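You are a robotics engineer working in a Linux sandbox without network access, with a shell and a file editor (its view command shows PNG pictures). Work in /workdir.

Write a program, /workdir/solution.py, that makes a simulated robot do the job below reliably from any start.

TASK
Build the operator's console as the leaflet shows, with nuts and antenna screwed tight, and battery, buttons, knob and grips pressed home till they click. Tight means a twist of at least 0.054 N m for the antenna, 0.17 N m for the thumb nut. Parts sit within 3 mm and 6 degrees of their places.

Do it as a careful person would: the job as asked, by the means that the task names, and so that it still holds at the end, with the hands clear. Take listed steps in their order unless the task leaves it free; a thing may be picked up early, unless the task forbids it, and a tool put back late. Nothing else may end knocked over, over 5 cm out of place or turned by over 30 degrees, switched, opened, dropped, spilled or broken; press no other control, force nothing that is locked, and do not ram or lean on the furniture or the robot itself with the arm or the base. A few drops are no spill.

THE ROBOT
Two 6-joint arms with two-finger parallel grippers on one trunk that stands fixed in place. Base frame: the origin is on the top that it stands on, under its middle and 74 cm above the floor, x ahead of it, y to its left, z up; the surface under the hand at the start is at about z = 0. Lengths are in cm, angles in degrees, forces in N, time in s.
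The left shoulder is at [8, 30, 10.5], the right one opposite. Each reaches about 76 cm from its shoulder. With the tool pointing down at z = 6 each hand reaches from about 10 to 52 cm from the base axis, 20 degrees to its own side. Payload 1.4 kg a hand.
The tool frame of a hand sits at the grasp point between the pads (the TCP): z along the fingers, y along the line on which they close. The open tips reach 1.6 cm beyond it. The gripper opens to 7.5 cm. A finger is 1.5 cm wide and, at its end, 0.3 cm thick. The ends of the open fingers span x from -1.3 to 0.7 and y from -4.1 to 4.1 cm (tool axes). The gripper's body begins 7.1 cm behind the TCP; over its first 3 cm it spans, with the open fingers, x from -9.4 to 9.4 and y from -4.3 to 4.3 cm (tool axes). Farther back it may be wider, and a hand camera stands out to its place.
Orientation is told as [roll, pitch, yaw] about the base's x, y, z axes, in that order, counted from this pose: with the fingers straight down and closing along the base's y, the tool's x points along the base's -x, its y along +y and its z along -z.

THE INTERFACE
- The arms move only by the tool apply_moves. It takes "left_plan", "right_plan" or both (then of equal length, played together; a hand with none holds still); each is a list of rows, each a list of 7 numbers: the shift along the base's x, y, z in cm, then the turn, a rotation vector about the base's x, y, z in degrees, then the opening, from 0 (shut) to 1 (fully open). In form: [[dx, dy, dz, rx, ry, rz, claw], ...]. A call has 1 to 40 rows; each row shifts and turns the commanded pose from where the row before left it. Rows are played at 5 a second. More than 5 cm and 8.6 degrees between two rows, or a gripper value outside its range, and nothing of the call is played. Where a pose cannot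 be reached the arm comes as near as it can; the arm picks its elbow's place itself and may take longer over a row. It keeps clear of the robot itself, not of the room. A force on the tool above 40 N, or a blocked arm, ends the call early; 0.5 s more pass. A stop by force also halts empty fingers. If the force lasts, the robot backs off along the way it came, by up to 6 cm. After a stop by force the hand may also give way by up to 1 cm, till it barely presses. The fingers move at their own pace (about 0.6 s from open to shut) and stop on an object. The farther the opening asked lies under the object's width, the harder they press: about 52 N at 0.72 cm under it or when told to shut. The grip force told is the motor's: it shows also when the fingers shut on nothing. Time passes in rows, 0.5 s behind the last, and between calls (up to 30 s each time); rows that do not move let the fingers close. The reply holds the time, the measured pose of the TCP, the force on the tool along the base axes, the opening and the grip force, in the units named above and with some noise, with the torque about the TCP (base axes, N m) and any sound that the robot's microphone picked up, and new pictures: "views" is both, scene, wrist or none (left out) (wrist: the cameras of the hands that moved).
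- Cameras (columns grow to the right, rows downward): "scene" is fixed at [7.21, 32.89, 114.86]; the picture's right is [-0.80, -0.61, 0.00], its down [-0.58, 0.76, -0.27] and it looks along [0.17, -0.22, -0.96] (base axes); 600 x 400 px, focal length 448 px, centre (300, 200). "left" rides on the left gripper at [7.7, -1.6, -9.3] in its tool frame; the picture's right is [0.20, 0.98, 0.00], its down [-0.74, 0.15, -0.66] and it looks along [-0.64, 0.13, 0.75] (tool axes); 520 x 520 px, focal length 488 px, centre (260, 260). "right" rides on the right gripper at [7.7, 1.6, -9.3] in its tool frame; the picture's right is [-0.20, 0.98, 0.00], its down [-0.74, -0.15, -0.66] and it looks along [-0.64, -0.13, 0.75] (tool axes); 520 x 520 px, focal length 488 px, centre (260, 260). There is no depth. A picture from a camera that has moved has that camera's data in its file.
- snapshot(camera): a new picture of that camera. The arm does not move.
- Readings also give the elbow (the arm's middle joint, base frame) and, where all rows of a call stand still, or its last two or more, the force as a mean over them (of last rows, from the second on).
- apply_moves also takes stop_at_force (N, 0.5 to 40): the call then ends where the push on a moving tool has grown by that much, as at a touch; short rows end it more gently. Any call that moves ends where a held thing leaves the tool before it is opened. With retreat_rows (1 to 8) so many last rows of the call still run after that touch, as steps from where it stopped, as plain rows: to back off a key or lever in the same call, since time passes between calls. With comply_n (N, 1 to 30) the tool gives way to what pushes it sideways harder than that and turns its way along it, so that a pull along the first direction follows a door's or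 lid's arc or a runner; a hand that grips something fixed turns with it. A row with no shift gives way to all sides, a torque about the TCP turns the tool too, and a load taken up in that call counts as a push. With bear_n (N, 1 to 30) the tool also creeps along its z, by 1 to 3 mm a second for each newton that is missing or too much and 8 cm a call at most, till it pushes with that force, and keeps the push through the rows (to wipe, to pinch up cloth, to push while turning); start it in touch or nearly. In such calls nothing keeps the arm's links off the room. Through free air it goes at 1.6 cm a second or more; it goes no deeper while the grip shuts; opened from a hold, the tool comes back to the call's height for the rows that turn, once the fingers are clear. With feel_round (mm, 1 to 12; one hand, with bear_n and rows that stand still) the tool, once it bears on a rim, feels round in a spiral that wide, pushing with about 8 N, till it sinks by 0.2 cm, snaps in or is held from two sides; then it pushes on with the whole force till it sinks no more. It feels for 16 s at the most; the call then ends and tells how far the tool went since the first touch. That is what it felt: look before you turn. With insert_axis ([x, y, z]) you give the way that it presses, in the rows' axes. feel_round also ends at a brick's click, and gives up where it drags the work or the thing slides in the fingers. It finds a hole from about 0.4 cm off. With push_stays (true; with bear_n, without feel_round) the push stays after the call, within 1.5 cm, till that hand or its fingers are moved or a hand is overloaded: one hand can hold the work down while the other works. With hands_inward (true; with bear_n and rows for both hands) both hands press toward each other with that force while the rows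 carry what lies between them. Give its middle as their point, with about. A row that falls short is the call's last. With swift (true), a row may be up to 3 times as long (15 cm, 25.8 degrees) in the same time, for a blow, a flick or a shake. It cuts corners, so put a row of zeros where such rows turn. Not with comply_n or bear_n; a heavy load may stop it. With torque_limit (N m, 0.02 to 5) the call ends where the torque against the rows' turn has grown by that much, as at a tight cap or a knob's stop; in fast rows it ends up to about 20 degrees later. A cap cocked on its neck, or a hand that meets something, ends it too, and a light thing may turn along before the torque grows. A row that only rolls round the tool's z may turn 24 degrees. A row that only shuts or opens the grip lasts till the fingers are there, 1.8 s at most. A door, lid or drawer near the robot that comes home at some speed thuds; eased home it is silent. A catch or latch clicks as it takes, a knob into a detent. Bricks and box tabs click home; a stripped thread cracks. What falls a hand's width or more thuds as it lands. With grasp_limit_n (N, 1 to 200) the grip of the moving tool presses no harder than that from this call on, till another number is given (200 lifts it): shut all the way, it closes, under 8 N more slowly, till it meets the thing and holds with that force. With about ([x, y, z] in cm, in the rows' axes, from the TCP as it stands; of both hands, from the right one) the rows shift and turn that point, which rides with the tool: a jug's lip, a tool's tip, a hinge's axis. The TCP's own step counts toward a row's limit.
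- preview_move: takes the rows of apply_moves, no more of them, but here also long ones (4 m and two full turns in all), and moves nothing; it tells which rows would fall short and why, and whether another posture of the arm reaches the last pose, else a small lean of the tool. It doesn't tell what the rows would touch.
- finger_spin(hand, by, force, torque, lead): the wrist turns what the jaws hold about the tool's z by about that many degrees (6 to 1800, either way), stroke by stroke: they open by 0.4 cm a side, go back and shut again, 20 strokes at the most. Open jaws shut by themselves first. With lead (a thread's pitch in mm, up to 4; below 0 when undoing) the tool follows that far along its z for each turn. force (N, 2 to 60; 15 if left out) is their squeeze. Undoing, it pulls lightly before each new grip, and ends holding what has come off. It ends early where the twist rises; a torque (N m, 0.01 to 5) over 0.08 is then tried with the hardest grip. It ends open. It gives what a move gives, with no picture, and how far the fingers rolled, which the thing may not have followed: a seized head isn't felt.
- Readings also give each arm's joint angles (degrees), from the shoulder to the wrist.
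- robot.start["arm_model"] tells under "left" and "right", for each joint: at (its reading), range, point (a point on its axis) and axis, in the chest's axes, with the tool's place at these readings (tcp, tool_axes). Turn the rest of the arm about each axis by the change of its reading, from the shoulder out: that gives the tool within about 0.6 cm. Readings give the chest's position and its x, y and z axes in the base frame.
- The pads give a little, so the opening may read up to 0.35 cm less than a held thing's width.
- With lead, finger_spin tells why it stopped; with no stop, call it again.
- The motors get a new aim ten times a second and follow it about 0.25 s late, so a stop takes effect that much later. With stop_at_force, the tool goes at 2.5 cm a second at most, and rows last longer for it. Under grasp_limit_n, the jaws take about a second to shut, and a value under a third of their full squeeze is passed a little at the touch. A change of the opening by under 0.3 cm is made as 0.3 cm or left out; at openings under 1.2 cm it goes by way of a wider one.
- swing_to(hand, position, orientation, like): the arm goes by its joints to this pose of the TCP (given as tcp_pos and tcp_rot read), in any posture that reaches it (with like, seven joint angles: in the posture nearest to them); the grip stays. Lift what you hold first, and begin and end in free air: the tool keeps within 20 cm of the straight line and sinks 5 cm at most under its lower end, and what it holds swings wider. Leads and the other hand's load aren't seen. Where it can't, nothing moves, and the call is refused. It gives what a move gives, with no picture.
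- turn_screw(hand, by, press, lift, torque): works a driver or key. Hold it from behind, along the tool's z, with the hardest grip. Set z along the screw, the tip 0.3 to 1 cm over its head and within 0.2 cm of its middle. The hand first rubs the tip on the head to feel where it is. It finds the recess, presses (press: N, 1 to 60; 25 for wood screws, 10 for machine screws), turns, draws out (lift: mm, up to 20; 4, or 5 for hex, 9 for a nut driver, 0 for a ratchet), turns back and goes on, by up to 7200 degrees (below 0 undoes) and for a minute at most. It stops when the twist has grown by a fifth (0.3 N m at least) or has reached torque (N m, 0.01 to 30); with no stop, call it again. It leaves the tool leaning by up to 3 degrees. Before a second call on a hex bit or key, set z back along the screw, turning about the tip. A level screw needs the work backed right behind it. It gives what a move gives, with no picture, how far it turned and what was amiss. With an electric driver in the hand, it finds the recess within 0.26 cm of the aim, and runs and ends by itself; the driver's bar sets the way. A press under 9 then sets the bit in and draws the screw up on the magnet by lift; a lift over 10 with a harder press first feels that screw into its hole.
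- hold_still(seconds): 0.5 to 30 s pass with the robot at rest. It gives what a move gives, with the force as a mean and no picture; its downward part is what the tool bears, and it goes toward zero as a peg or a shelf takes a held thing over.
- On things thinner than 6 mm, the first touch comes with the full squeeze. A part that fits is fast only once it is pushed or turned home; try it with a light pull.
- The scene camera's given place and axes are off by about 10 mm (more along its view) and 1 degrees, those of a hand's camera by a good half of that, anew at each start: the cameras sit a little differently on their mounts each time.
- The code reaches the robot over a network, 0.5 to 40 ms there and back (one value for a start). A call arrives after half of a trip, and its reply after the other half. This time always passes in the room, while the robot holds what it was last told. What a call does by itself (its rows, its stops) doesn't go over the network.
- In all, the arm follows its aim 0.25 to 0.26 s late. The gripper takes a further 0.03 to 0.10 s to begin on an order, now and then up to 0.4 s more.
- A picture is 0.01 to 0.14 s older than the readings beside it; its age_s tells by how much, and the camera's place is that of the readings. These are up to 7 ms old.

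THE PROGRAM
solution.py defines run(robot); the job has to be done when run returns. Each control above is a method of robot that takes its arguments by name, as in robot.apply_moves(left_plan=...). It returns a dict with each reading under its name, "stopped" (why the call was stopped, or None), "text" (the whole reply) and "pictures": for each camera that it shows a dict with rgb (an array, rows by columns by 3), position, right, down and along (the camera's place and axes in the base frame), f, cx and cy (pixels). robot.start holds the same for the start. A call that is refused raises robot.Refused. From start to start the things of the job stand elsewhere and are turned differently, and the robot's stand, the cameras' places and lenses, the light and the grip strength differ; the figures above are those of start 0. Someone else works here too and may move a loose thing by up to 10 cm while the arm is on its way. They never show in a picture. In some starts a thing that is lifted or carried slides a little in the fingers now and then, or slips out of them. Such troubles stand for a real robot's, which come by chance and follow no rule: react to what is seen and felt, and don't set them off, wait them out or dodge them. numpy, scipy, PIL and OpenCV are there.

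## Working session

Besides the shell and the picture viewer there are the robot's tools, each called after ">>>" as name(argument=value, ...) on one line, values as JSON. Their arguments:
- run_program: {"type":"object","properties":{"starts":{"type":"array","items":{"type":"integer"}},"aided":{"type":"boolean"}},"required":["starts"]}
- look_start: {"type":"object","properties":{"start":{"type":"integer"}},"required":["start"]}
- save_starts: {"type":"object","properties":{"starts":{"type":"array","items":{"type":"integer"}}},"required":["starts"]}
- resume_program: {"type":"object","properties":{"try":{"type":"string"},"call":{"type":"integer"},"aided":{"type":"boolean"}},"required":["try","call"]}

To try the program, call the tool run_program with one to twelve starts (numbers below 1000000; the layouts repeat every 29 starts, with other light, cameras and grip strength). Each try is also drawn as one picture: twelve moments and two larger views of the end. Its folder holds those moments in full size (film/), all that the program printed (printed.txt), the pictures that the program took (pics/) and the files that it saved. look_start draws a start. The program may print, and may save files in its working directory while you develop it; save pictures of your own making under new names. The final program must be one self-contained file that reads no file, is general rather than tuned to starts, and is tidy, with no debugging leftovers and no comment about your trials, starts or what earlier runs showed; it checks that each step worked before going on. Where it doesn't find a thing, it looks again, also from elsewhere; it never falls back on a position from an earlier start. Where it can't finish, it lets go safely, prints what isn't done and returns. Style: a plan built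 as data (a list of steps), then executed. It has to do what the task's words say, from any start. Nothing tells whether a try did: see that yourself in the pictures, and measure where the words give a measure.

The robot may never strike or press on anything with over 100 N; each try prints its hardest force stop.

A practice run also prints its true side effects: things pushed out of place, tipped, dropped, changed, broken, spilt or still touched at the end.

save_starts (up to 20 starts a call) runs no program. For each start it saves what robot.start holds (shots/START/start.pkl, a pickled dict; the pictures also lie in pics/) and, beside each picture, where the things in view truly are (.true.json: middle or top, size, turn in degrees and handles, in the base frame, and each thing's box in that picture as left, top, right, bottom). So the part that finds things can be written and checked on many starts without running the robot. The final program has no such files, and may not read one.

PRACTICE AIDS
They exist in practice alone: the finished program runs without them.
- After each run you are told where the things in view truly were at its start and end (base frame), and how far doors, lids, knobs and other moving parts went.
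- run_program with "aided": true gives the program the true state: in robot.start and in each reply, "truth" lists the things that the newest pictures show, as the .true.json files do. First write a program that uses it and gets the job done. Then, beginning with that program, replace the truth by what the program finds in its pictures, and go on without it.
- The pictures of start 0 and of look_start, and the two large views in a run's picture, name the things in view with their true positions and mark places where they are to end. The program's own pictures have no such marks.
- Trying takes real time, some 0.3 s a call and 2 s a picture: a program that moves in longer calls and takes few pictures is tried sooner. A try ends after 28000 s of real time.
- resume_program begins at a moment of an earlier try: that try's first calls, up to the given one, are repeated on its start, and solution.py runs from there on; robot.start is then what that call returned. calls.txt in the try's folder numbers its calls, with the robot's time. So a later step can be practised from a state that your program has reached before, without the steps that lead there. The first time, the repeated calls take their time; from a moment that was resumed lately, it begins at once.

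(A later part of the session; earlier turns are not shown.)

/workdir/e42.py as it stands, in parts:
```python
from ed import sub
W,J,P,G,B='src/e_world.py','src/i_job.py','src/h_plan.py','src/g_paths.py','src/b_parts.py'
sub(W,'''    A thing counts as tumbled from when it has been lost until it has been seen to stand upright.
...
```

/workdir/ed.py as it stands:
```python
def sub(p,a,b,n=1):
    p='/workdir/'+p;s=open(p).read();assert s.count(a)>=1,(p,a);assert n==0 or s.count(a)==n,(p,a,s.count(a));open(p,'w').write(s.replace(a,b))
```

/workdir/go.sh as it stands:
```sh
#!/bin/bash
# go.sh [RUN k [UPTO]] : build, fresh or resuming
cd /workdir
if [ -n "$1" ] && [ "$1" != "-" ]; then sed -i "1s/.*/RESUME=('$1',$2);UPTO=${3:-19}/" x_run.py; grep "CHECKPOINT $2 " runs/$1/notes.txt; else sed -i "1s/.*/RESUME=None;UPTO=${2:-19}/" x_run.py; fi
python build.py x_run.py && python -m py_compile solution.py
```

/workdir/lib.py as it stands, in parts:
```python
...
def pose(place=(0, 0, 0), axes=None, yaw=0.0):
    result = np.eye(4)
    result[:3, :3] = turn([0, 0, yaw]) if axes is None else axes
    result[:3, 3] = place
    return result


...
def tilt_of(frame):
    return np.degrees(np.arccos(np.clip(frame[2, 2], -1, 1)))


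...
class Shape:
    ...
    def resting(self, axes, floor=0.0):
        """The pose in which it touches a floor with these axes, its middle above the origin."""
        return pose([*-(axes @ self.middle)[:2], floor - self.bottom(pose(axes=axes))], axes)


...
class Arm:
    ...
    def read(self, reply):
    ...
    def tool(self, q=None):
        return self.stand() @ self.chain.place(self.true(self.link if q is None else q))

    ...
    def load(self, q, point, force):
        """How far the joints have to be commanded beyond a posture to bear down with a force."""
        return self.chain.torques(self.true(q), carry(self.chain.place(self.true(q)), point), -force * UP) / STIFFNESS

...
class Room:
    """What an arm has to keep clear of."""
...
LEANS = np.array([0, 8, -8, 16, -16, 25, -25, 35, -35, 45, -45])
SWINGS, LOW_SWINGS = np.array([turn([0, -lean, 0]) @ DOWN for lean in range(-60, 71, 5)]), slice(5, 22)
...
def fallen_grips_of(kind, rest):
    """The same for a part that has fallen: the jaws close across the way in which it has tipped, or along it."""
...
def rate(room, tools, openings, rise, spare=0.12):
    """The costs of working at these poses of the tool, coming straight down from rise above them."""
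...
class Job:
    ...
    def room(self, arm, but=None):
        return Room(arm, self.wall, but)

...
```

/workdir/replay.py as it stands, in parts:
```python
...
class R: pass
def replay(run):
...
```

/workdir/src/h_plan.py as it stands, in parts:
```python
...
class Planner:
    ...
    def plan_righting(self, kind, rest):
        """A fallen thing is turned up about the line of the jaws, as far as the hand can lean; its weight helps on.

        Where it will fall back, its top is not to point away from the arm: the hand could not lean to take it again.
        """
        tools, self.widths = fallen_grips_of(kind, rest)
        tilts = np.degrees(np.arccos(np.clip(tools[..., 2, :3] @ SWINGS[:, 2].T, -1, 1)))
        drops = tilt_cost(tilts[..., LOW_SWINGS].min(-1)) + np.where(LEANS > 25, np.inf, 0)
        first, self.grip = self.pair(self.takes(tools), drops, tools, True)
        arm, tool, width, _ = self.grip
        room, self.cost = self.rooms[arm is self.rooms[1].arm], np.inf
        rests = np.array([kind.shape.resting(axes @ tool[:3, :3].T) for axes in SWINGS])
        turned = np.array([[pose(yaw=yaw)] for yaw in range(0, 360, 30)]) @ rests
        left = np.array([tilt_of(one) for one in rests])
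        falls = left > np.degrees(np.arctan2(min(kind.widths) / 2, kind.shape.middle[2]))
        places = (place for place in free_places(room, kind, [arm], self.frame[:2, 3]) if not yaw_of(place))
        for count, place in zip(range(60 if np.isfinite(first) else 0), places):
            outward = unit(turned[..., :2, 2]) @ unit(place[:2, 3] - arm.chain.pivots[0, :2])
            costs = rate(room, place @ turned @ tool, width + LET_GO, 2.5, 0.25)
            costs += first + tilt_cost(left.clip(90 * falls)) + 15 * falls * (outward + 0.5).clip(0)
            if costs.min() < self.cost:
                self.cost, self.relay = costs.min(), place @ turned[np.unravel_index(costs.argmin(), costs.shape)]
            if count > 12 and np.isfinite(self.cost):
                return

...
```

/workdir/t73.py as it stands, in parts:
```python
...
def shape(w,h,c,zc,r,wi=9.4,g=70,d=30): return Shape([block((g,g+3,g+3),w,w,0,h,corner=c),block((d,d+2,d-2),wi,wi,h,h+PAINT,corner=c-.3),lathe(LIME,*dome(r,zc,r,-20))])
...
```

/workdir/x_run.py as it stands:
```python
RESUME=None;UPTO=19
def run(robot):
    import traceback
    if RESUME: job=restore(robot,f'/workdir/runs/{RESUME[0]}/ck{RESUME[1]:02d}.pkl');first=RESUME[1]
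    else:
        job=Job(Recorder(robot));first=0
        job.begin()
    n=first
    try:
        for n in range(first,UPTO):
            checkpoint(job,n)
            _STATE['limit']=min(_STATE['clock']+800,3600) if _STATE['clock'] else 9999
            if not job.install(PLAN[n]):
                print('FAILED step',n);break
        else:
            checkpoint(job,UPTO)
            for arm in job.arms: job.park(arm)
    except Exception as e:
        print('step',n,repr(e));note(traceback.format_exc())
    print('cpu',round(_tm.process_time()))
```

```bash
cd /workdir; cat t83.py; cat t78.py; grep -n "PLAN ante\|INSPECT ante" runs/043_start0/notes.txt runs/043_start21/notes.txt | cut -c1-200; ./go.sh - >/dev/null
```

```text
exec(open('/workdir/replay.py').read())
Room.permits=lambda s,t,o:True
r=R();r.start=pickle.load(open('/workdir/shots/0/start.pkl','rb'));job=Job(r);w=job.world
cases=pickle.load(open('/workdir/tmp/cases.pkl','rb'));c=cases[0];w.put(w.case,c);job.wall=c[1]+58;w.put(w.things[1],(c[0]+24.5,c[1],-90))
t=next(t for t in w.things if t.kind.name=='antenna');k=t.kind
rng=np.random.default_rng(1)
for n in range(14):
    p=[rng.uniform(15,48),rng.uniform(-50,-18),rng.uniform(0,360)];out=[]
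    for _ in range(3):
        w.put(t,p,rest=k.rests[1]);t.tumbled=True
        P=Planner([job.room(a,t) for a in job.arms],t,None,None,1.8)
        if P.relay is None: out.append('none');break
        out.append(f'({p[0]:.0f},{p[1]:.0f},{p[2]:.0f})>{tilt_of(P.relay):.0f}')
        if tilt_of(P.relay)<10: break
        p=[*P.relay[:2,3],np.degrees(np.arctan2(P.relay[1,2],P.relay[0,2]))]
    print(*out)
print('views')
for spot in [(12.7,23.9),(13,-24),(9,5),(8,-14),(8,-44),(17,27),(12,38),(6,15),(14,-33),(50,-55)]:
    a=job.arms[spot[1]<0];res=[]
    for aside in (0,4,8):
        for way in SIDELONG:
            q=job.room(a).viewpoint(np.array([*spot,0.]),26,way,aside)
            if q is not None:
                c=carry(inv(a.tool(q)@a.mount()),[*spot,0]);res.append((aside,*(260+488*c[:2]/c[2]).astype(int).tolist()))
    print(spot,res[:5])
exec(open('/workdir/replay.py').read())
cases=pickle.load(open('/workdir/tmp/cases.pkl','rb'))
Room.permits=lambda s,t,o:True
for s in map(int,sys.argv[1:]):
    r=R();r.start=pickle.load(open(f'/workdir/shots/{s}/start.pkl','rb'));job=Job(r);w=job.world
    c=cases[s];w.put(w.case,c);job.wall=c[1]+58;w.put(w.things[1],(c[0]+24.5,c[1],-90))
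    for n,p,y in truths(s):
        ts=[t for t in w.things if t.kind.name==n]
        if any(t.known and norm(w.state[t.slots[:2]]-p[:2])<1 for t in ts): continue
        t=next((t for t in ts if not t.known),None)
        if t: w.put(t,(*p[:2],y))
    out=[];t0=_tm.process_time();rng=np.random.default_rng(s)
    for t in w.things:
        if len(t.kind.rests)<2 or not t.known: continue
        keep=w.state[t.slots].copy()
        w.put(t,(*keep[:2],rng.uniform(0,360)),rest=t.kind.rests[rng.integers(1,len(t.kind.rests))]);t.tumbled=True
        P=Planner([job.room(a,t) for a in job.arms],t,None,None,1.8)
        lean=lambda T:np.degrees(np.arcsin(T[2,0]))
        out.append(f'{t.kind.name[:5]}({keep[0]:.0f},{keep[1]:.0f}):{tilt_of(t.rest):.0f}'+(f'>{tilt_of(P.relay):.0f} {P.grip.arm.name[0]}{-lean(P.frame@P.grip.tool):.0f}/{-lean(P.relay@P.grip.tool):.0f} c{P.cost:.0f}' if P.relay is not None else ' NONE'))
        w.put(t,keep);t.tumbled=False
    print(s,' | '.join(out),f'{_tm.process_time()-t0:.0f}s',flush=True)
runs/043_start0/notes.txt:670:[128 337s] PLAN antenna 9.35 right [ 38.76 -36.47] lean [ 8. -0.] None 1.80
runs/043_start0/notes.txt:735:[143 374s] INSPECT antenna [ 36.82 -39.21 161.16] r1 tilt 93 yaw 158 [41. 50. 53.] opp 8 r0 tilt 0 yaw 124 [4. 1. 0.] opp 5
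runs/043_start0/notes.txt:738:[143 374s] PLAN antenna 59.94 right [ 39.78 -40.33] lean [-68.   0.] [ 36.44 -34.49] 1.80
runs/043_start0/notes.txt:827:[161 414s] INSPECT antenna [ 37.08 -31.38  93.98] r1 tilt 93 yaw 90 [42. 61. 43.] opp 8 r0 tilt 0 yaw 37 [2. 0. 0.] opp 2
runs/043_start0/notes.txt:830:[161 414s] PLAN antenna 61.81 right [ 36.94 -34.43] lean [-68.   0.] [ 35.49 -36.56] 1.80
runs/043_start0/notes.txt:920:[177 454s] INSPECT antenna [ 36.67 -33.59  83.73] r1 tilt 93 yaw 80 [44. 59. 45.] opp 13 r0 tilt 0 yaw -72 [3. 0. 0.] opp 3
runs/043_start0/notes.txt:923:[177 454s] PLAN antenna 61.12 right [ 36.04 -36.59] lean [85. -0.] [ 37.  -51.1] 1.80
runs/043_start0/notes.txt:992:[196 493s] INSPECT antenna [ 38.41 -48.39  74.38] r1 tilt 93 yaw 68 [56. 63. 48.] opp 14 r0 tilt 0 yaw 175 [1. 0. 0.] opp 1
runs/043_start0/notes.txt:995:[196 493s] PLAN antenna 20.97 right [ 37.17 -51.19] lean [68. -0.] [ 40.63 -40.22] 1.80
runs/043_start0/notes.txt:1055:[213 541s] INSPECT antenna [ 40.78 -40.14 -75.14] r0 tilt 0 yaw -70 [33. 30. 46.] opp 107 r1 tilt 93 yaw 48 [0. 0. 3.] opp 2
runs/043_start0/notes.txt:1058:[213 541s] PLAN antenna 9.51 right [ 40.78 -40.13] lean [ 8. -0.] None 1.80
runs/043_start21/notes.txt:767:[157 415s] PLAN antenna 2.98 right [ 34.02 -41.97] lean [-0. -0.] None 1.80
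runs/043_start21/notes.txt:866:[179 473s] INSPECT antenna [ 35.65 -46.8  145.5 ] r1 tilt 93 yaw 146 [11. 13. 41.] opp 10 r0 tilt 0 yaw -127 [3. 1. 0.] opp 4
runs/043_start21/notes.txt:869:[179 473s] PLAN antenna 59.77 right [ 38.   -48.71] lean [-68.   0.] [ 29.56 -49.48] 1.80
runs/043_start21/notes.txt:920:[187 507s] INSPECT antenna [ 44.97 -51.54 156.97] r1 tilt 93 yaw 153 [14. 29. 48.] opp 9 r0 tilt 0 yaw 124 [1. 1. 0.] opp 2
runs/043_start21/notes.txt:923:[187 507s] PLAN antenna 59.71 right [ 47.83 -53.3 ] lean [-68.   0.] [ 35.56 -41.48] 1.80
runs/043_start21/notes.txt:1011:[207 560s] INSPECT antenna [ 32.46 -40.2  166.02] r1 tilt 93 yaw 167 [13.  9. 47.] opp 8 r0 tilt 0 yaw -126 [6. 0. 0.] opp 5
runs/043_start21/notes.txt:1014:[207 560s] PLAN antenna 59.94 right [ 35.33 -41.24] lean [-68.   0.] [ 37.96 -30.  ] 1.80
runs/043_start21/notes.txt:1103:[224 600s] INSPECT antenna [ 34.6  -30.07 179.78] r1 tilt 93 yaw 180 [31. 32. 48.] opp 11 r0 tilt 0 yaw -92 [3. 0. 0.] opp 3
runs/043_start21/notes.txt:1106:[224 600s] PLAN antenna 60.16 right [ 37.69 -30.07] lean [-68.   0.] [ 37.96 -30.  ] 1.80
runs/043_start21/notes.txt:1189:[241 639s] INSPECT antenna [ 35.07 -29.38 179.69] r1 tilt 93 yaw 179 [ 8. 32. 50.] opp 11 r0 tilt 0 yaw -74 [3. 0. 0.] opp 3
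runs/043_start21/notes.txt:1192:[241 639s] PLAN antenna 59.94 right [ 37.96 -29.96] lean [-68.   0.] [ 37.96 -30.  ] 1.80
runs/043_start21/notes.txt:1320:[263 699s] INSPECT antenna [ 35.14 -28.73 165.24] r1 tilt 93 yaw 167 [ 8. 13. 48.] opp 10 r0 tilt 0 yaw 36 [2. 0. 0.] opp 2
runs/043_start21/notes.txt:1323:[263 699s] PLAN antenna 59.93 right [ 38.08 -29.85] lean [-68.   0.] [ 37.96 -30.  ] 1.80
```

```bash
cd /workdir; cat src/g_paths.py; cat go.sh; cat build.py
```

```text
# ----------------------------------------------------------------------------------------------
# Room to move: the hand as a cloud of balls, everything else as upright boxes with round corners
# ----------------------------------------------------------------------------------------------

PARK = np.array([0.0, -38.0, 112.0, 82.0, 90.0, 0.0])
CRUISE = 8.5
TRUNK = [[0, 0, 0, 5.5, 5.5, 5.5, -1, 13], [0, 0, 0, 4, 4, 4, -1, 200],
         *([6, y, 0, 3.4, 10.2, 1, -1, 2] for y in (-30, 30)), *([6, y, 0, 4, 4, 4, -1, 15] for y in (-30, 30))]
FEET = np.array([[6, 30], [6, -30], [0, 0]])


def feet_near(frame):
    """The ways from a pose to those feet of the arms and the trunk that a hand there might meet."""
    return [way for way in FEET - frame[:2, 3] if norm(way) < 20]


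def between(a, b, spacing):
    return np.linspace(a, b, int(np.linalg.norm(np.subtract(b, a), axis=-1).max() / spacing) + 2)


def finger_cloud():
    rings = np.vstack([between(a, b, 0.9)[:-1] for a, b in zip(FINGER, FINGER[1:])])
    return np.vstack([between(ring[a], ring[b], 0.7) for ring in rings for a, b in ((0, 1), (3, 2))])


def body_cloud():
    under = [(x, y, -7.9, 0.8) for x in np.linspace(-8.7, 8.7, 14) for y in np.linspace(-3.7, 3.7, 7)]
    sides = [(x, y, -10.5, 2.3) for x in np.linspace(-7.6, 7.9, 6) for y in (-2.5, 2.5)]
    return np.array(under + sides + [(-4.4, 0, -14, 5.5)])


FINGER_CLOUD, BODY_CLOUD = finger_cloud(), body_cloud()


def hand_cloud(opening):
    one = np.c_[FINGER_CLOUD + [0, opening / 2, 0], np.zeros(len(FINGER_CLOUD))]
    return np.vstack([one, one * [1, -1, 1, 1], BODY_CLOUD])


def part_cloud(kind, frame):
    """The sides and the underside of a part."""
    points = []
    for rings, _ in kind.bulk:
        rings = rings[:, ::2] if rings.shape[1] > 12 and np.ptp(rings[0], axis=0).max() < 5 else rings
        lines = [*zip(rings[0], rings[-1]), *zip(rings[0], np.roll(rings[0], 1, 0)), *zip(rings[0], rings[0, ::-1])]
        points += [between(a, b, 1.0) for a, b in lines]
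    points = np.unique((np.vstack(points) / 0.3).round(), axis=0) * 0.3
    return np.c_[carry(frame, points), np.zeros(len(points))]


def boxes_of(kind, frame, yaw):
    """Rows of x, y, yaw, half length, half width, corner radius, bottom and top."""
    rows, turned = [], pose(yaw=yaw)
    for rings, _ in kind.bulk:
        points = carry(turned.T @ frame, rings.reshape(-1, 3))
        low, high = points.min(0), points.max(0)
        half, middle = (high - low)[:2] / 2, (high + low) / 2
        corner = (half.sum() - np.abs(points - middle)[:, :2].sum(1).max()) / (2 - np.sqrt(2))
        rows.append([*carry(turned, middle)[:2], yaw, *half, min(corner, *half), -1, high[2]])
    return rows


class Room:
    """What an arm has to keep clear of."""

    def __init__(self, arm, wall, but=None):
        self.arm, world = arm, arm.world
        self.boxes = [*TRUNK, [0, wall + 50, 0, 200, 50, 0, -1, 200], [8, -30 * arm.side, 0, 22, 7, 5, 14, 50]]
        for thing in world.things:
            if thing.known and thing is not but:
                self.boxes += boxes_of(thing.kind, world.frame(thing), yaw_of(world.ground(thing)))

    def gaps(self, balls, table=True, boxes=None):
        """How far each ball (x, y, z, radius) stays from everything, up to 3 cm."""
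        flat = balls.reshape(-1, 4).astype(np.float32)
        x, y, z, radius = np.ascontiguousarray(flat.T)
        gaps = np.minimum(z - radius, 3) if table else np.full(len(z), 3.0)
        low, high = (flat[:, :3] - flat[:, 3:]).min(0) - 3, (flat[:, :3] + flat[:, 3:]).max(0) + 3
        for cx, cy, yaw, length, width, corner, bottom, top in boxes or self.boxes:
            cos, sin = np.cos(np.radians(yaw)), np.sin(np.radians(yaw))
            dx, dy = abs(cos) * length + abs(sin) * width, abs(sin) * length + abs(cos) * width
            if cx + dx < low[0] or cx - dx > high[0] or cy + dy < low[1] or cy - dy > high[1] or top < low[2]:
                continue
            near = np.flatnonzero((np.abs(x - cx) - radius < dx + 3) & (np.abs(y - cy) - radius < dy + 3)
                                  & (z - radius < top + 3))
            u = np.abs((x[near] - cx) * cos + (y[near] - cy) * sin) - length + corner
            v = np.abs((y[near] - cy) * cos - (x[near] - cx) * sin) - width + corner
            side = np.hypot(u.clip(0), v.clip(0)) + np.maximum(u, v).clip(None, 0) - corner
            over = np.maximum(z[near] - top, bottom - z[near])
            gap = np.hypot(side.clip(0), over.clip(0)) + np.maximum(side, over).clip(None, 0)
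            gaps[near] = np.minimum(gaps[near], gap - radius[near])
        return gaps.reshape(balls.shape[:-1])

    def balls(self, postures, cloud):
        tool, pivots, _ = self.arm.chain.links(self.arm.true(postures))
        tool, pivots = self.arm.stand() @ tool, carry(self.arm.stand(), pivots)
        points = cloud[:, :3] @ tool[:, :3, :3].swapaxes(1, 2) + tool[:, None, :3, 3]
        points = np.concatenate([points, pivots[:, 2:5], (pivots[:, 2:3] + pivots[:, 3:4]) / 2], 1)
        radii = np.broadcast_to(np.r_[cloud[:, 3], 6, 5, 4.5, 5][:, None], points.shape[:2] + (1,))
        return np.concatenate([points, radii], 2)

    def clearance(self, postures, cloud, table=True):
        return self.gaps(self.balls(postures, cloud), table).min(1) if len(postures) else np.zeros(0)

    def retreat(self, tools, rise):
        """The shifts that take tools up by rise and, close to the arm's foot, away from that between the jaws."""
        away = (tools[..., :3, 3] - self.arm.chain.pivots[0]) * [1, 1, 0]
        free = unit(np.cross(tools[..., :3, 1], UP))
        run = np.clip(17 - np.linalg.norm(away, axis=-1, keepdims=True), 0, max(rise - 1.5, 0))
        return UP * rise + run * free * (free * unit(away)).sum(-1, keepdims=True)

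    def permits(self, tool, opening):
        """Asks the robot whether it finds the way down to a pose clear of its own body."""
        arm = self.arm
        down = self.column(arm.posture(tool)[0], 7)[::-1]
        frames = arm.chain.place(np.vstack([np.linspace(arm.aim, down[0], 9)[1:-1], down]))
        rows = rows_of(arm.sent, frames, opening / WIDEST)[0]
        return "fall short" not in arm.robot.preview_move(**{arm.name + "_plan": rows})["text"]

    def risk(self, tool, opening):
        """What it costs that the hand comes close to the robot's own body at a pose."""
        cost = np.inf
        for spare, price in ((0.4, 4.0), (1.3, 0.0)):
            if not all(self.permits(pose([*spare * unit(way), -0.2]) @ tool, opening) for way in feet_near(tool)):
                break
            cost = price
        return cost

    def column(self, q, height):
        """Postures above q, a centimetre apart; where the wrist is at its end the tool tips over."""
        arm, count = self.arm, int(np.ceil(max(height, 0.01)))
        tool = arm.tool(q)
        goals = np.array([pose(self.retreat(tool, rise)) @ tool for rise in np.linspace(0, height, count + 1)])
        postures, margins = arm.posture(goals, q)
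        postures[0] = q
        for number in range(1, count + 1):
            if margins[number] < 2 or np.abs(postures[number] - postures[number - 1]).max() > 9:
                postures[number], margins[number + 1:] = postures[number - 1], 0
                slopes = arm.chain.motions(postures[number], PAD)[:3, :3]
                shift = goals[number, :3, 3] - goals[number - 1, :3, 3]
                postures[number, :3] += np.linalg.solve(slopes @ slopes.T + 3e-4 * np.eye(3), slopes @ shift)
        return postures

    def route(self, start, goal, cloud, level=0.0):
        """A way up, across and down again, as low as it can be but not under level; None if there is none."""
        lows = [(ball[:, 2] - ball[:, 3]).min() for ball in self.balls(np.array([start, goal]), cloud)]
        for top in np.arange(max(level, min(lows)), max(22, min(lows) + 1), 1.5):
            up, down = self.column(start, max(top - lows[0], 0)), self.column(goal, max(top - lows[1], 0))
            count = int(4 * strides(self.arm.chain.place(np.linspace(up[-1], down[-1], 6))).sum()) + 2
            across = np.linspace(up[-1], down[-1], min(count, 60))
            balls = self.balls(across, cloud)
            if (balls[..., 2] - balls[..., 3]).min() > level - 0.5 and self.gaps(balls).min() > 1.2:
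                return [*up[1:], *down[::-1]]
        return None

    def viewpoint(self, spot, distance, way, aside=0.0):
        """A posture from which the camera looks at a spot, or aside of it, as nearly along the given way as it can."""
        arm = self.arm
        spot = spot + aside * unit((spot - arm.chain.pivots[0]) * [1, 1, 0])
        views = [turn([0, 0, bearing]) @ turn([0, slant, 0]) @ turn([0, 0, roll]) @ DOWN for slant in (0, 12, 24, 36)
                 for bearing in range(0, 360 if slant else 1, 45) for roll in range(0, 360, 30)]
        cameras = np.array([pose(spot - axes @ [0, -0.08 * distance, distance], axes) for axes in views])
        postures, margins = arm.posture(cameras @ inv(arm.mount()))
        costs = np.degrees(np.arccos(np.clip(cameras[:, :3, 2] @ way, -1, 1))) + 0.08 * np.abs(postures - arm.link).max(1)
        usable = np.flatnonzero(margins > 4)
        balls = self.balls(postures[usable], hand_cloud(WIDEST)[::3]) if len(usable) else np.zeros((0, 1, 4))
        usable = usable[(self.gaps(balls).min(1) > 2.9) & (balls[..., 2].min(1) > CRUISE)] if len(usable) else usable
        return postures[usable[costs[usable].argmin()]] if len(usable) else None
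#!/bin/bash
# go.sh [RUN k [UPTO]] : build, fresh or resuming
cd /workdir
if [ -n "$1" ] && [ "$1" != "-" ]; then sed -i "1s/.*/RESUME=('$1',$2);UPTO=${3:-19}/" x_run.py; grep "CHECKPOINT $2 " runs/$1/notes.txt; else sed -i "1s/.*/RESUME=None;UPTO=${2:-19}/" x_run.py; fi
python build.py x_run.py && python -m py_compile solution.py
import sys,glob,re
src="\n\n".join(open(f).read() for f in sorted(glob.glob('/workdir/src/*.py')))
if sys.argv[1:]==['final']:
    src="".join(l for l in src.splitlines(True) if not l.rstrip().endswith('#dbg'))
    open('/workdir/solution.py','w').write(src)
else:
    lib=src+"\n\n"+open('/workdir/harness.py').read()
    open('/workdir/lib.py','w').write(lib)
    if sys.argv[1:]: open('/workdir/solution.py','w').write(lib+"\n\n"+open(sys.argv[1]).read())
```

```bash
cd /workdir; cat > t86.py <<'E'
exec(open('/workdir/replay.py').read())
Room.permits=lambda s,t,o:True
r=R();r.start=pickle.load(open('/workdir/shots/0/start.pkl','rb'));job=Job(r);w=job.world
job.wall=100
t=next(t for t in w.things if t.kind.name=='antenna');k=t.kind;arm=job.arms[1];room=job.room(arm,t)
tools,widths=fallen_grips_of(k,k.rests[1])
sh=arm.chain.pivots[0,:2]
print('picks: best lean per hand yaw')
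for R_ in (22,28,33,40,46):
    out=[]
    for az in range(0,360,30):
        f=pose([sh[0]+R_,sh[1],0],yaw=az)@k.rests[1]
        c=rate(room,f@tools,widths+1.8,1.5)[0]
        tl=np.degrees(np.arccos(-tools[0][...,2,2]))
        out.append(f'{az}:'+'/'.join(f'{tl[i][np.isfinite(c[i])&(LEANS<=25)].min():.0f}' if (np.isfinite(c[i])&(LEANS<=25)).any() else '-' for i in range(2)))
    print(R_,*out)
print('sign',[np.sign(tools[0][i,0,2,0]) for i in range(2)])
for i in range(2):
    tl=np.degrees(np.arccos(-tools[0][i,:,2,2]));tl[LEANS>25]=999;j=tl.argmin();tool=tools[0][i,j];print('yaw',i,'lean',LEANS[j],tl[j])
    rests=np.array([k.shape.resting(a@tool[:3,:3].T) for a in SWINGS]);left=np.array([tilt_of(o) for o in rests])
    turned=np.array([[pose(yaw=y)] for y in range(0,360,30)])@rests
    for R_ in (16,22,28,33,40,46,52):
        c=rate(room,pose([sh[0]+R_,sh[1],0])@turned@tool,1.8,2.5,0.25)
        print(R_,*[f'{left[np.isfinite(x)].min():.0f}' if np.isfinite(x).any() else '-' for x in c])
E
cd scratch; NOTES=/dev/null python ../t86.py;  NOTES=/dev/null python ../t83.py | head -14
```

```text
picks: best lean per hand yaw
22 0:68/- 30:58/- 60:58/93 90:58/68 120:58/68 150:58/68 180:-/68 210:58/68 240:58/68 270:58/68 300:58/93 330:58/-
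28 0:77/- 30:68/- 60:58/93 90:58/68 120:58/68 150:-/68 180:-/68 210:-/68 240:58/68 270:58/68 300:58/93 330:68/-
33 0:77/- 30:77/- 60:68/101 90:58/68 120:58/68 150:-/68 180:-/68 210:-/68 240:58/68 270:58/68 300:68/101 330:77/-
40 0:93/- 30:85/- 60:77/101 90:58/68 120:58/68 150:-/68 180:-/68 210:-/68 240:58/68 270:58/68 300:77/101 330:85/-
46 0:101/- 30:101/- 60:93/101 90:58/68 120:58/68 150:-/68 180:-/68 210:-/68 240:58/68 270:58/68 300:93/101 330:101/-
sign [np.float64(-1.0), np.float64(1.0)]
yaw 0 lean -45 47.999999999999986
16 38 38 2 18 43 - - - 43 18 2 33
22 2 2 2 13 43 88 - 88 43 13 2 2
28 2 2 2 8 48 - - - 48 8 2 2
33 2 2 2 3 48 - - - 48 3 2 2
40 2 2 2 8 48 - - - 48 8 2 2
46 2 2 2 43 53 - - - 53 43 2 2
52 2 2 2 - 58 - - - 58 - 2 2
yaw 1 lean 25 68.0
16 43 38 28 13 13 - - - 13 13 28 38
22 48 43 33 13 13 13 - 13 13 13 33 43
28 53 48 38 13 13 - - - 13 13 38 48
33 58 53 48 18 13 - - - 13 18 48 53
40 63 63 58 23 13 - - - 13 23 58 63
46 73 73 73 53 13 - - - 13 53 73 73
52 83 83 88 - 13 - - - 13 - 88 83
(32,-20,52)>8
(46,-40,152)>68 (35,-41,-150)>8
(42,-37,198)>68 (36,-38,120)>8
(16,-26,194)>88 (36,-22,150)>8
(26,-25,109)>8
(30,-46,145)>68 (33,-43,-150)>8
(22,-42,270)>8
(24,-34,353)>8
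(47,-27,195)>68 (36,-24,-120)>8
(24,-45,349)>8
(32,-46,224)>8
(41,-30,330)>90 (37,-31,120)>8
(16,-33,165)>88 (37,-33,120)>8
(17,-29,307)>8
```

```bash
cd /workdir; python - <<'E'
from ed import sub
sub('src/h_plan.py',"15 * falls * (outward + 0.5).clip(0)","15 * falls * np.abs(outward + 0.25)")
sub('src/h_plan.py',"Where it will fall back, its top is not to point away from the arm: the hand could not lean to take it again.","Where it will fall back, it is laid across the arm's reach: there the hand can lean farthest to take it again.")
E
./go.sh - ; cd scratch; NOTES=/dev/null python ../t83.py | head -14; cd ..; for r in 036 037 042; do ls -d runs/${r}_* | sed 's/.*start//' | sort -n | tr '\n' ' '; echo; done; cat x_run.py; cat harness.py | head -80
```

```text
(32,-20,52)>8
(46,-40,152)>68 (36,-36,-120)>8
(42,-37,198)>68 (40,-38,-120)>8
(16,-26,194)>88 (37,-41,90)>8
(26,-25,109)>8
(30,-46,145)>68 (42,-38,-120)>8
(22,-42,270)>8
(24,-34,353)>8
(47,-27,195)>68 (36,-24,120)>8
(24,-45,349)>8
(32,-46,224)>8
(41,-30,330)>90 (39,-23,120)>8
(16,-33,165)>88 (37,-41,90)>8
(17,-29,307)>8
0 1 3 7 11 16 18 19 22 25 26 27 
1 2 4 5 18 20 21 22 24 25 26 28 
6 8 9 10 12 13 15 17 18 21 23 25 
RESUME=None;UPTO=19
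def run(robot):
    import traceback
    if RESUME: job=restore(robot,f'/workdir/runs/{RESUME[0]}/ck{RESUME[1]:02d}.pkl');first=RESUME[1]
    else:
        job=Job(Recorder(robot));first=0
        job.begin()
    n=first
    try:
        for n in range(first,UPTO):
            checkpoint(job,n)
            _STATE['limit']=min(_STATE['clock']+800,3600) if _STATE['clock'] else 9999
            if not job.install(PLAN[n]):
                print('FAILED step',n);break
        else:
            checkpoint(job,UPTO)
            for arm in job.arms: job.park(arm)
    except Exception as e:
        print('step',n,repr(e));note(traceback.format_exc())
    print('cpu',round(_tm.process_time()))
# development only: logging around the real program
import pickle as _pk, time as _tm, os as _os
np.set_printoptions(precision=2, suppress=True, linewidth=220)
_LOG = None
_STATE = dict(calls=0, clock=0.0, looks=0, last=None)
def note(*items):
    global _LOG
    if _LOG is None: _LOG = open(_os.environ.get("NOTES", "notes.txt"), "w", buffering=1)
    print(f"[{_STATE['calls']} {_STATE['clock']:.0f}s]", *(f"{x:.2f}" if isinstance(x, (float, np.floating)) else x for x in items), file=_LOG)
def _pack(reply):
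    d = {k: v for k, v in reply.items() if k != "pictures"}
    d["pictures"] = {c: {**{a: b for a, b in p.items() if a != "rgb"}, "png": cv2.imencode(".png", p["rgb"][:, :, ::-1])[1]} for c, p in (reply.get("pictures") or {}).items()}
    return d
class Recorder:
    def __init__(s, robot, calls=0):
        s._r = robot; s.start = robot.start; s.Refused = robot.Refused; _STATE["calls"] = calls
        s._f = open("log.pkl", "wb"); _pk.dump(("start", {}, _pack(robot.start)), s._f)
    def __getattr__(s, name):
        if name.startswith("_"): raise AttributeError(name)
        def call(**k):
            if _STATE["clock"] > _STATE.get("limit", 1e9): raise RuntimeError("dev time limit")
            reply = getattr(s._r, name)(**k)
            _STATE["calls"] += 1; _STATE["clock"] = reply.get("clock", _STATE["clock"])
            _pk.dump((name, k, _pack(reply)), s._f); s._f.flush()
            extra = [l for l in reply["text"].split("\n") if l and not l.startswith(("clock", "left", "right", "chest", "taken", "stops so far"))]
            if extra and name not in ("snapshot", "preview_move"): note("TEXT", name, extra)
            return reply
        return call
def shown(look):
    P = look.picture; im = (255 * np.clip(P.smooth[:, :, ::-1] / 200, 0, 1) ** 0.7).astype(np.uint8)
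    im = cv2.resize(im, None, fx=2, fy=2, interpolation=cv2.INTER_CUBIC)
    things = [t for t in look.world.things if t.known and P.frames(*look.body(t))]
    hand = P.hand
    items = [(*look.body(t), look.around(*look.body(t), [o for o in things if o is not t]), (255, 0, 255) if t in look.seen else (0, 0, 255), hand) for t in things]
    items += [(*b, [], (0, 255, 0), [h for h in hand if h is not b]) for b in hand]
    for shape, frame, others, colour, P.hand in items:
        for px in Edges(P, shape, frame, others, most=500).pixels:
            x, y = np.round((px + .5) * 2 - .5).astype(int); im[y:y + 2, x:x + 2] = colour
    P.hand = hand
    _os.makedirs("looks", exist_ok=True); cv2.imwrite(f"looks/{_STATE['calls']:04d}.jpg", im, [1, 88])
    if _STATE.get("dump") is None: _STATE["dump"] = open("looks.pkl", "wb")
    w, a = look.world, look.arm
    _pk.dump(dict(call=_STATE["calls"], arm=a.name, camera=a.camera(), mount=a.mount(), opening=a.opening, gain=list(a.gains), held=a.held and (a.held.kind.name, a.hold, a.felt),
                  things=[(t.kind.name, w.frame(t), t in look.seen, t.step and t.step.place) for t in w.things if t.known]), _STATE["dump"]); _STATE["dump"].flush()
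    note("LOOK", look.arm.name, look.arm.tool()[:3, 3], "seen", [t.kind.name for t in look.seen])

def checkpoint(job, index):
    robot = job.robot; job.robot = None
    for a in job.arms: a.robot = None; a.reply = None
    class P(_pk.Pickler):
        def persistent_id(s, o):
            if isinstance(o, Kind): return ("kind", o.name)
            if isinstance(o, Step): return ("step", next(i for i, x in enumerate(PLAN) if x is o))
            if isinstance(o, type) and globals().get(o.__name__) is o: return ("class", o.__name__)
        def reducer_override(s, o):
            if type(o) in (Job, Arm, World, Thing, Chain): return object.__new__, (type(o),), o.__dict__
            return NotImplemented
    with open(f"ck{index:02d}.pkl", "wb") as f: P(f).dump((job, _STATE["calls"]))
    job.robot = robot
    for a in job.arms: a.robot = robot
    note("CHECKPOINT", index, "call", _STATE["calls"])
def restore(robot, path):
    class U(_pk.Unpickler):
        def persistent_load(s, k): return KINDS[k[1]] if k[0] == "kind" else PLAN[k[1]] if k[0] == "step" else globals()[k[1]]
    job, calls = U(open(path, "rb")).load()
    job.robot = Recorder(robot, calls)
    for a in job.arms: a.robot = job.robot; a.__dict__.setdefault("clicked", False); a.__dict__.setdefault("pinching", None); "gains" in a.__dict__ or a.__dict__.update(gains=[a.gain])
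    for a in job.arms:
        if "sent" not in a.__dict__: a.read(robot.start); a.swing(a.q); a.lag[:] = a.lag.mean(0)
    for a in job.arms: a.chain.range[2, 0] = STRAIGHTEST; a.lag = a.lag.clip(-0.8, 0.8)
    for a in job.arms: a.__dict__.setdefault("oriented", True); a.__dict__.setdefault("width", a.opening)
    for t in job.world.things: t.__dict__.setdefault("failures", []); t.__dict__.setdefault("tumbled", False)
    if isinstance(job.world.hints, list): job.world.hints = {name: [] for name in KINDS}
    job.world.leaflet = job.world.things[1]
    return job
def tell(job, reply, names):
    for t in reply.get("truth") or []:
        if t["name"] in names and t["foot_top_z"][0] > 0.2: note("TRUTH", t["name"], np.array(t["centre"]), t.get("yaw"), "tilt", t.get("tilt"), "foot", t["foot_top_z"])
def rank(job, thing, fits):
    if not fits: return note("INSPECT no views")
```

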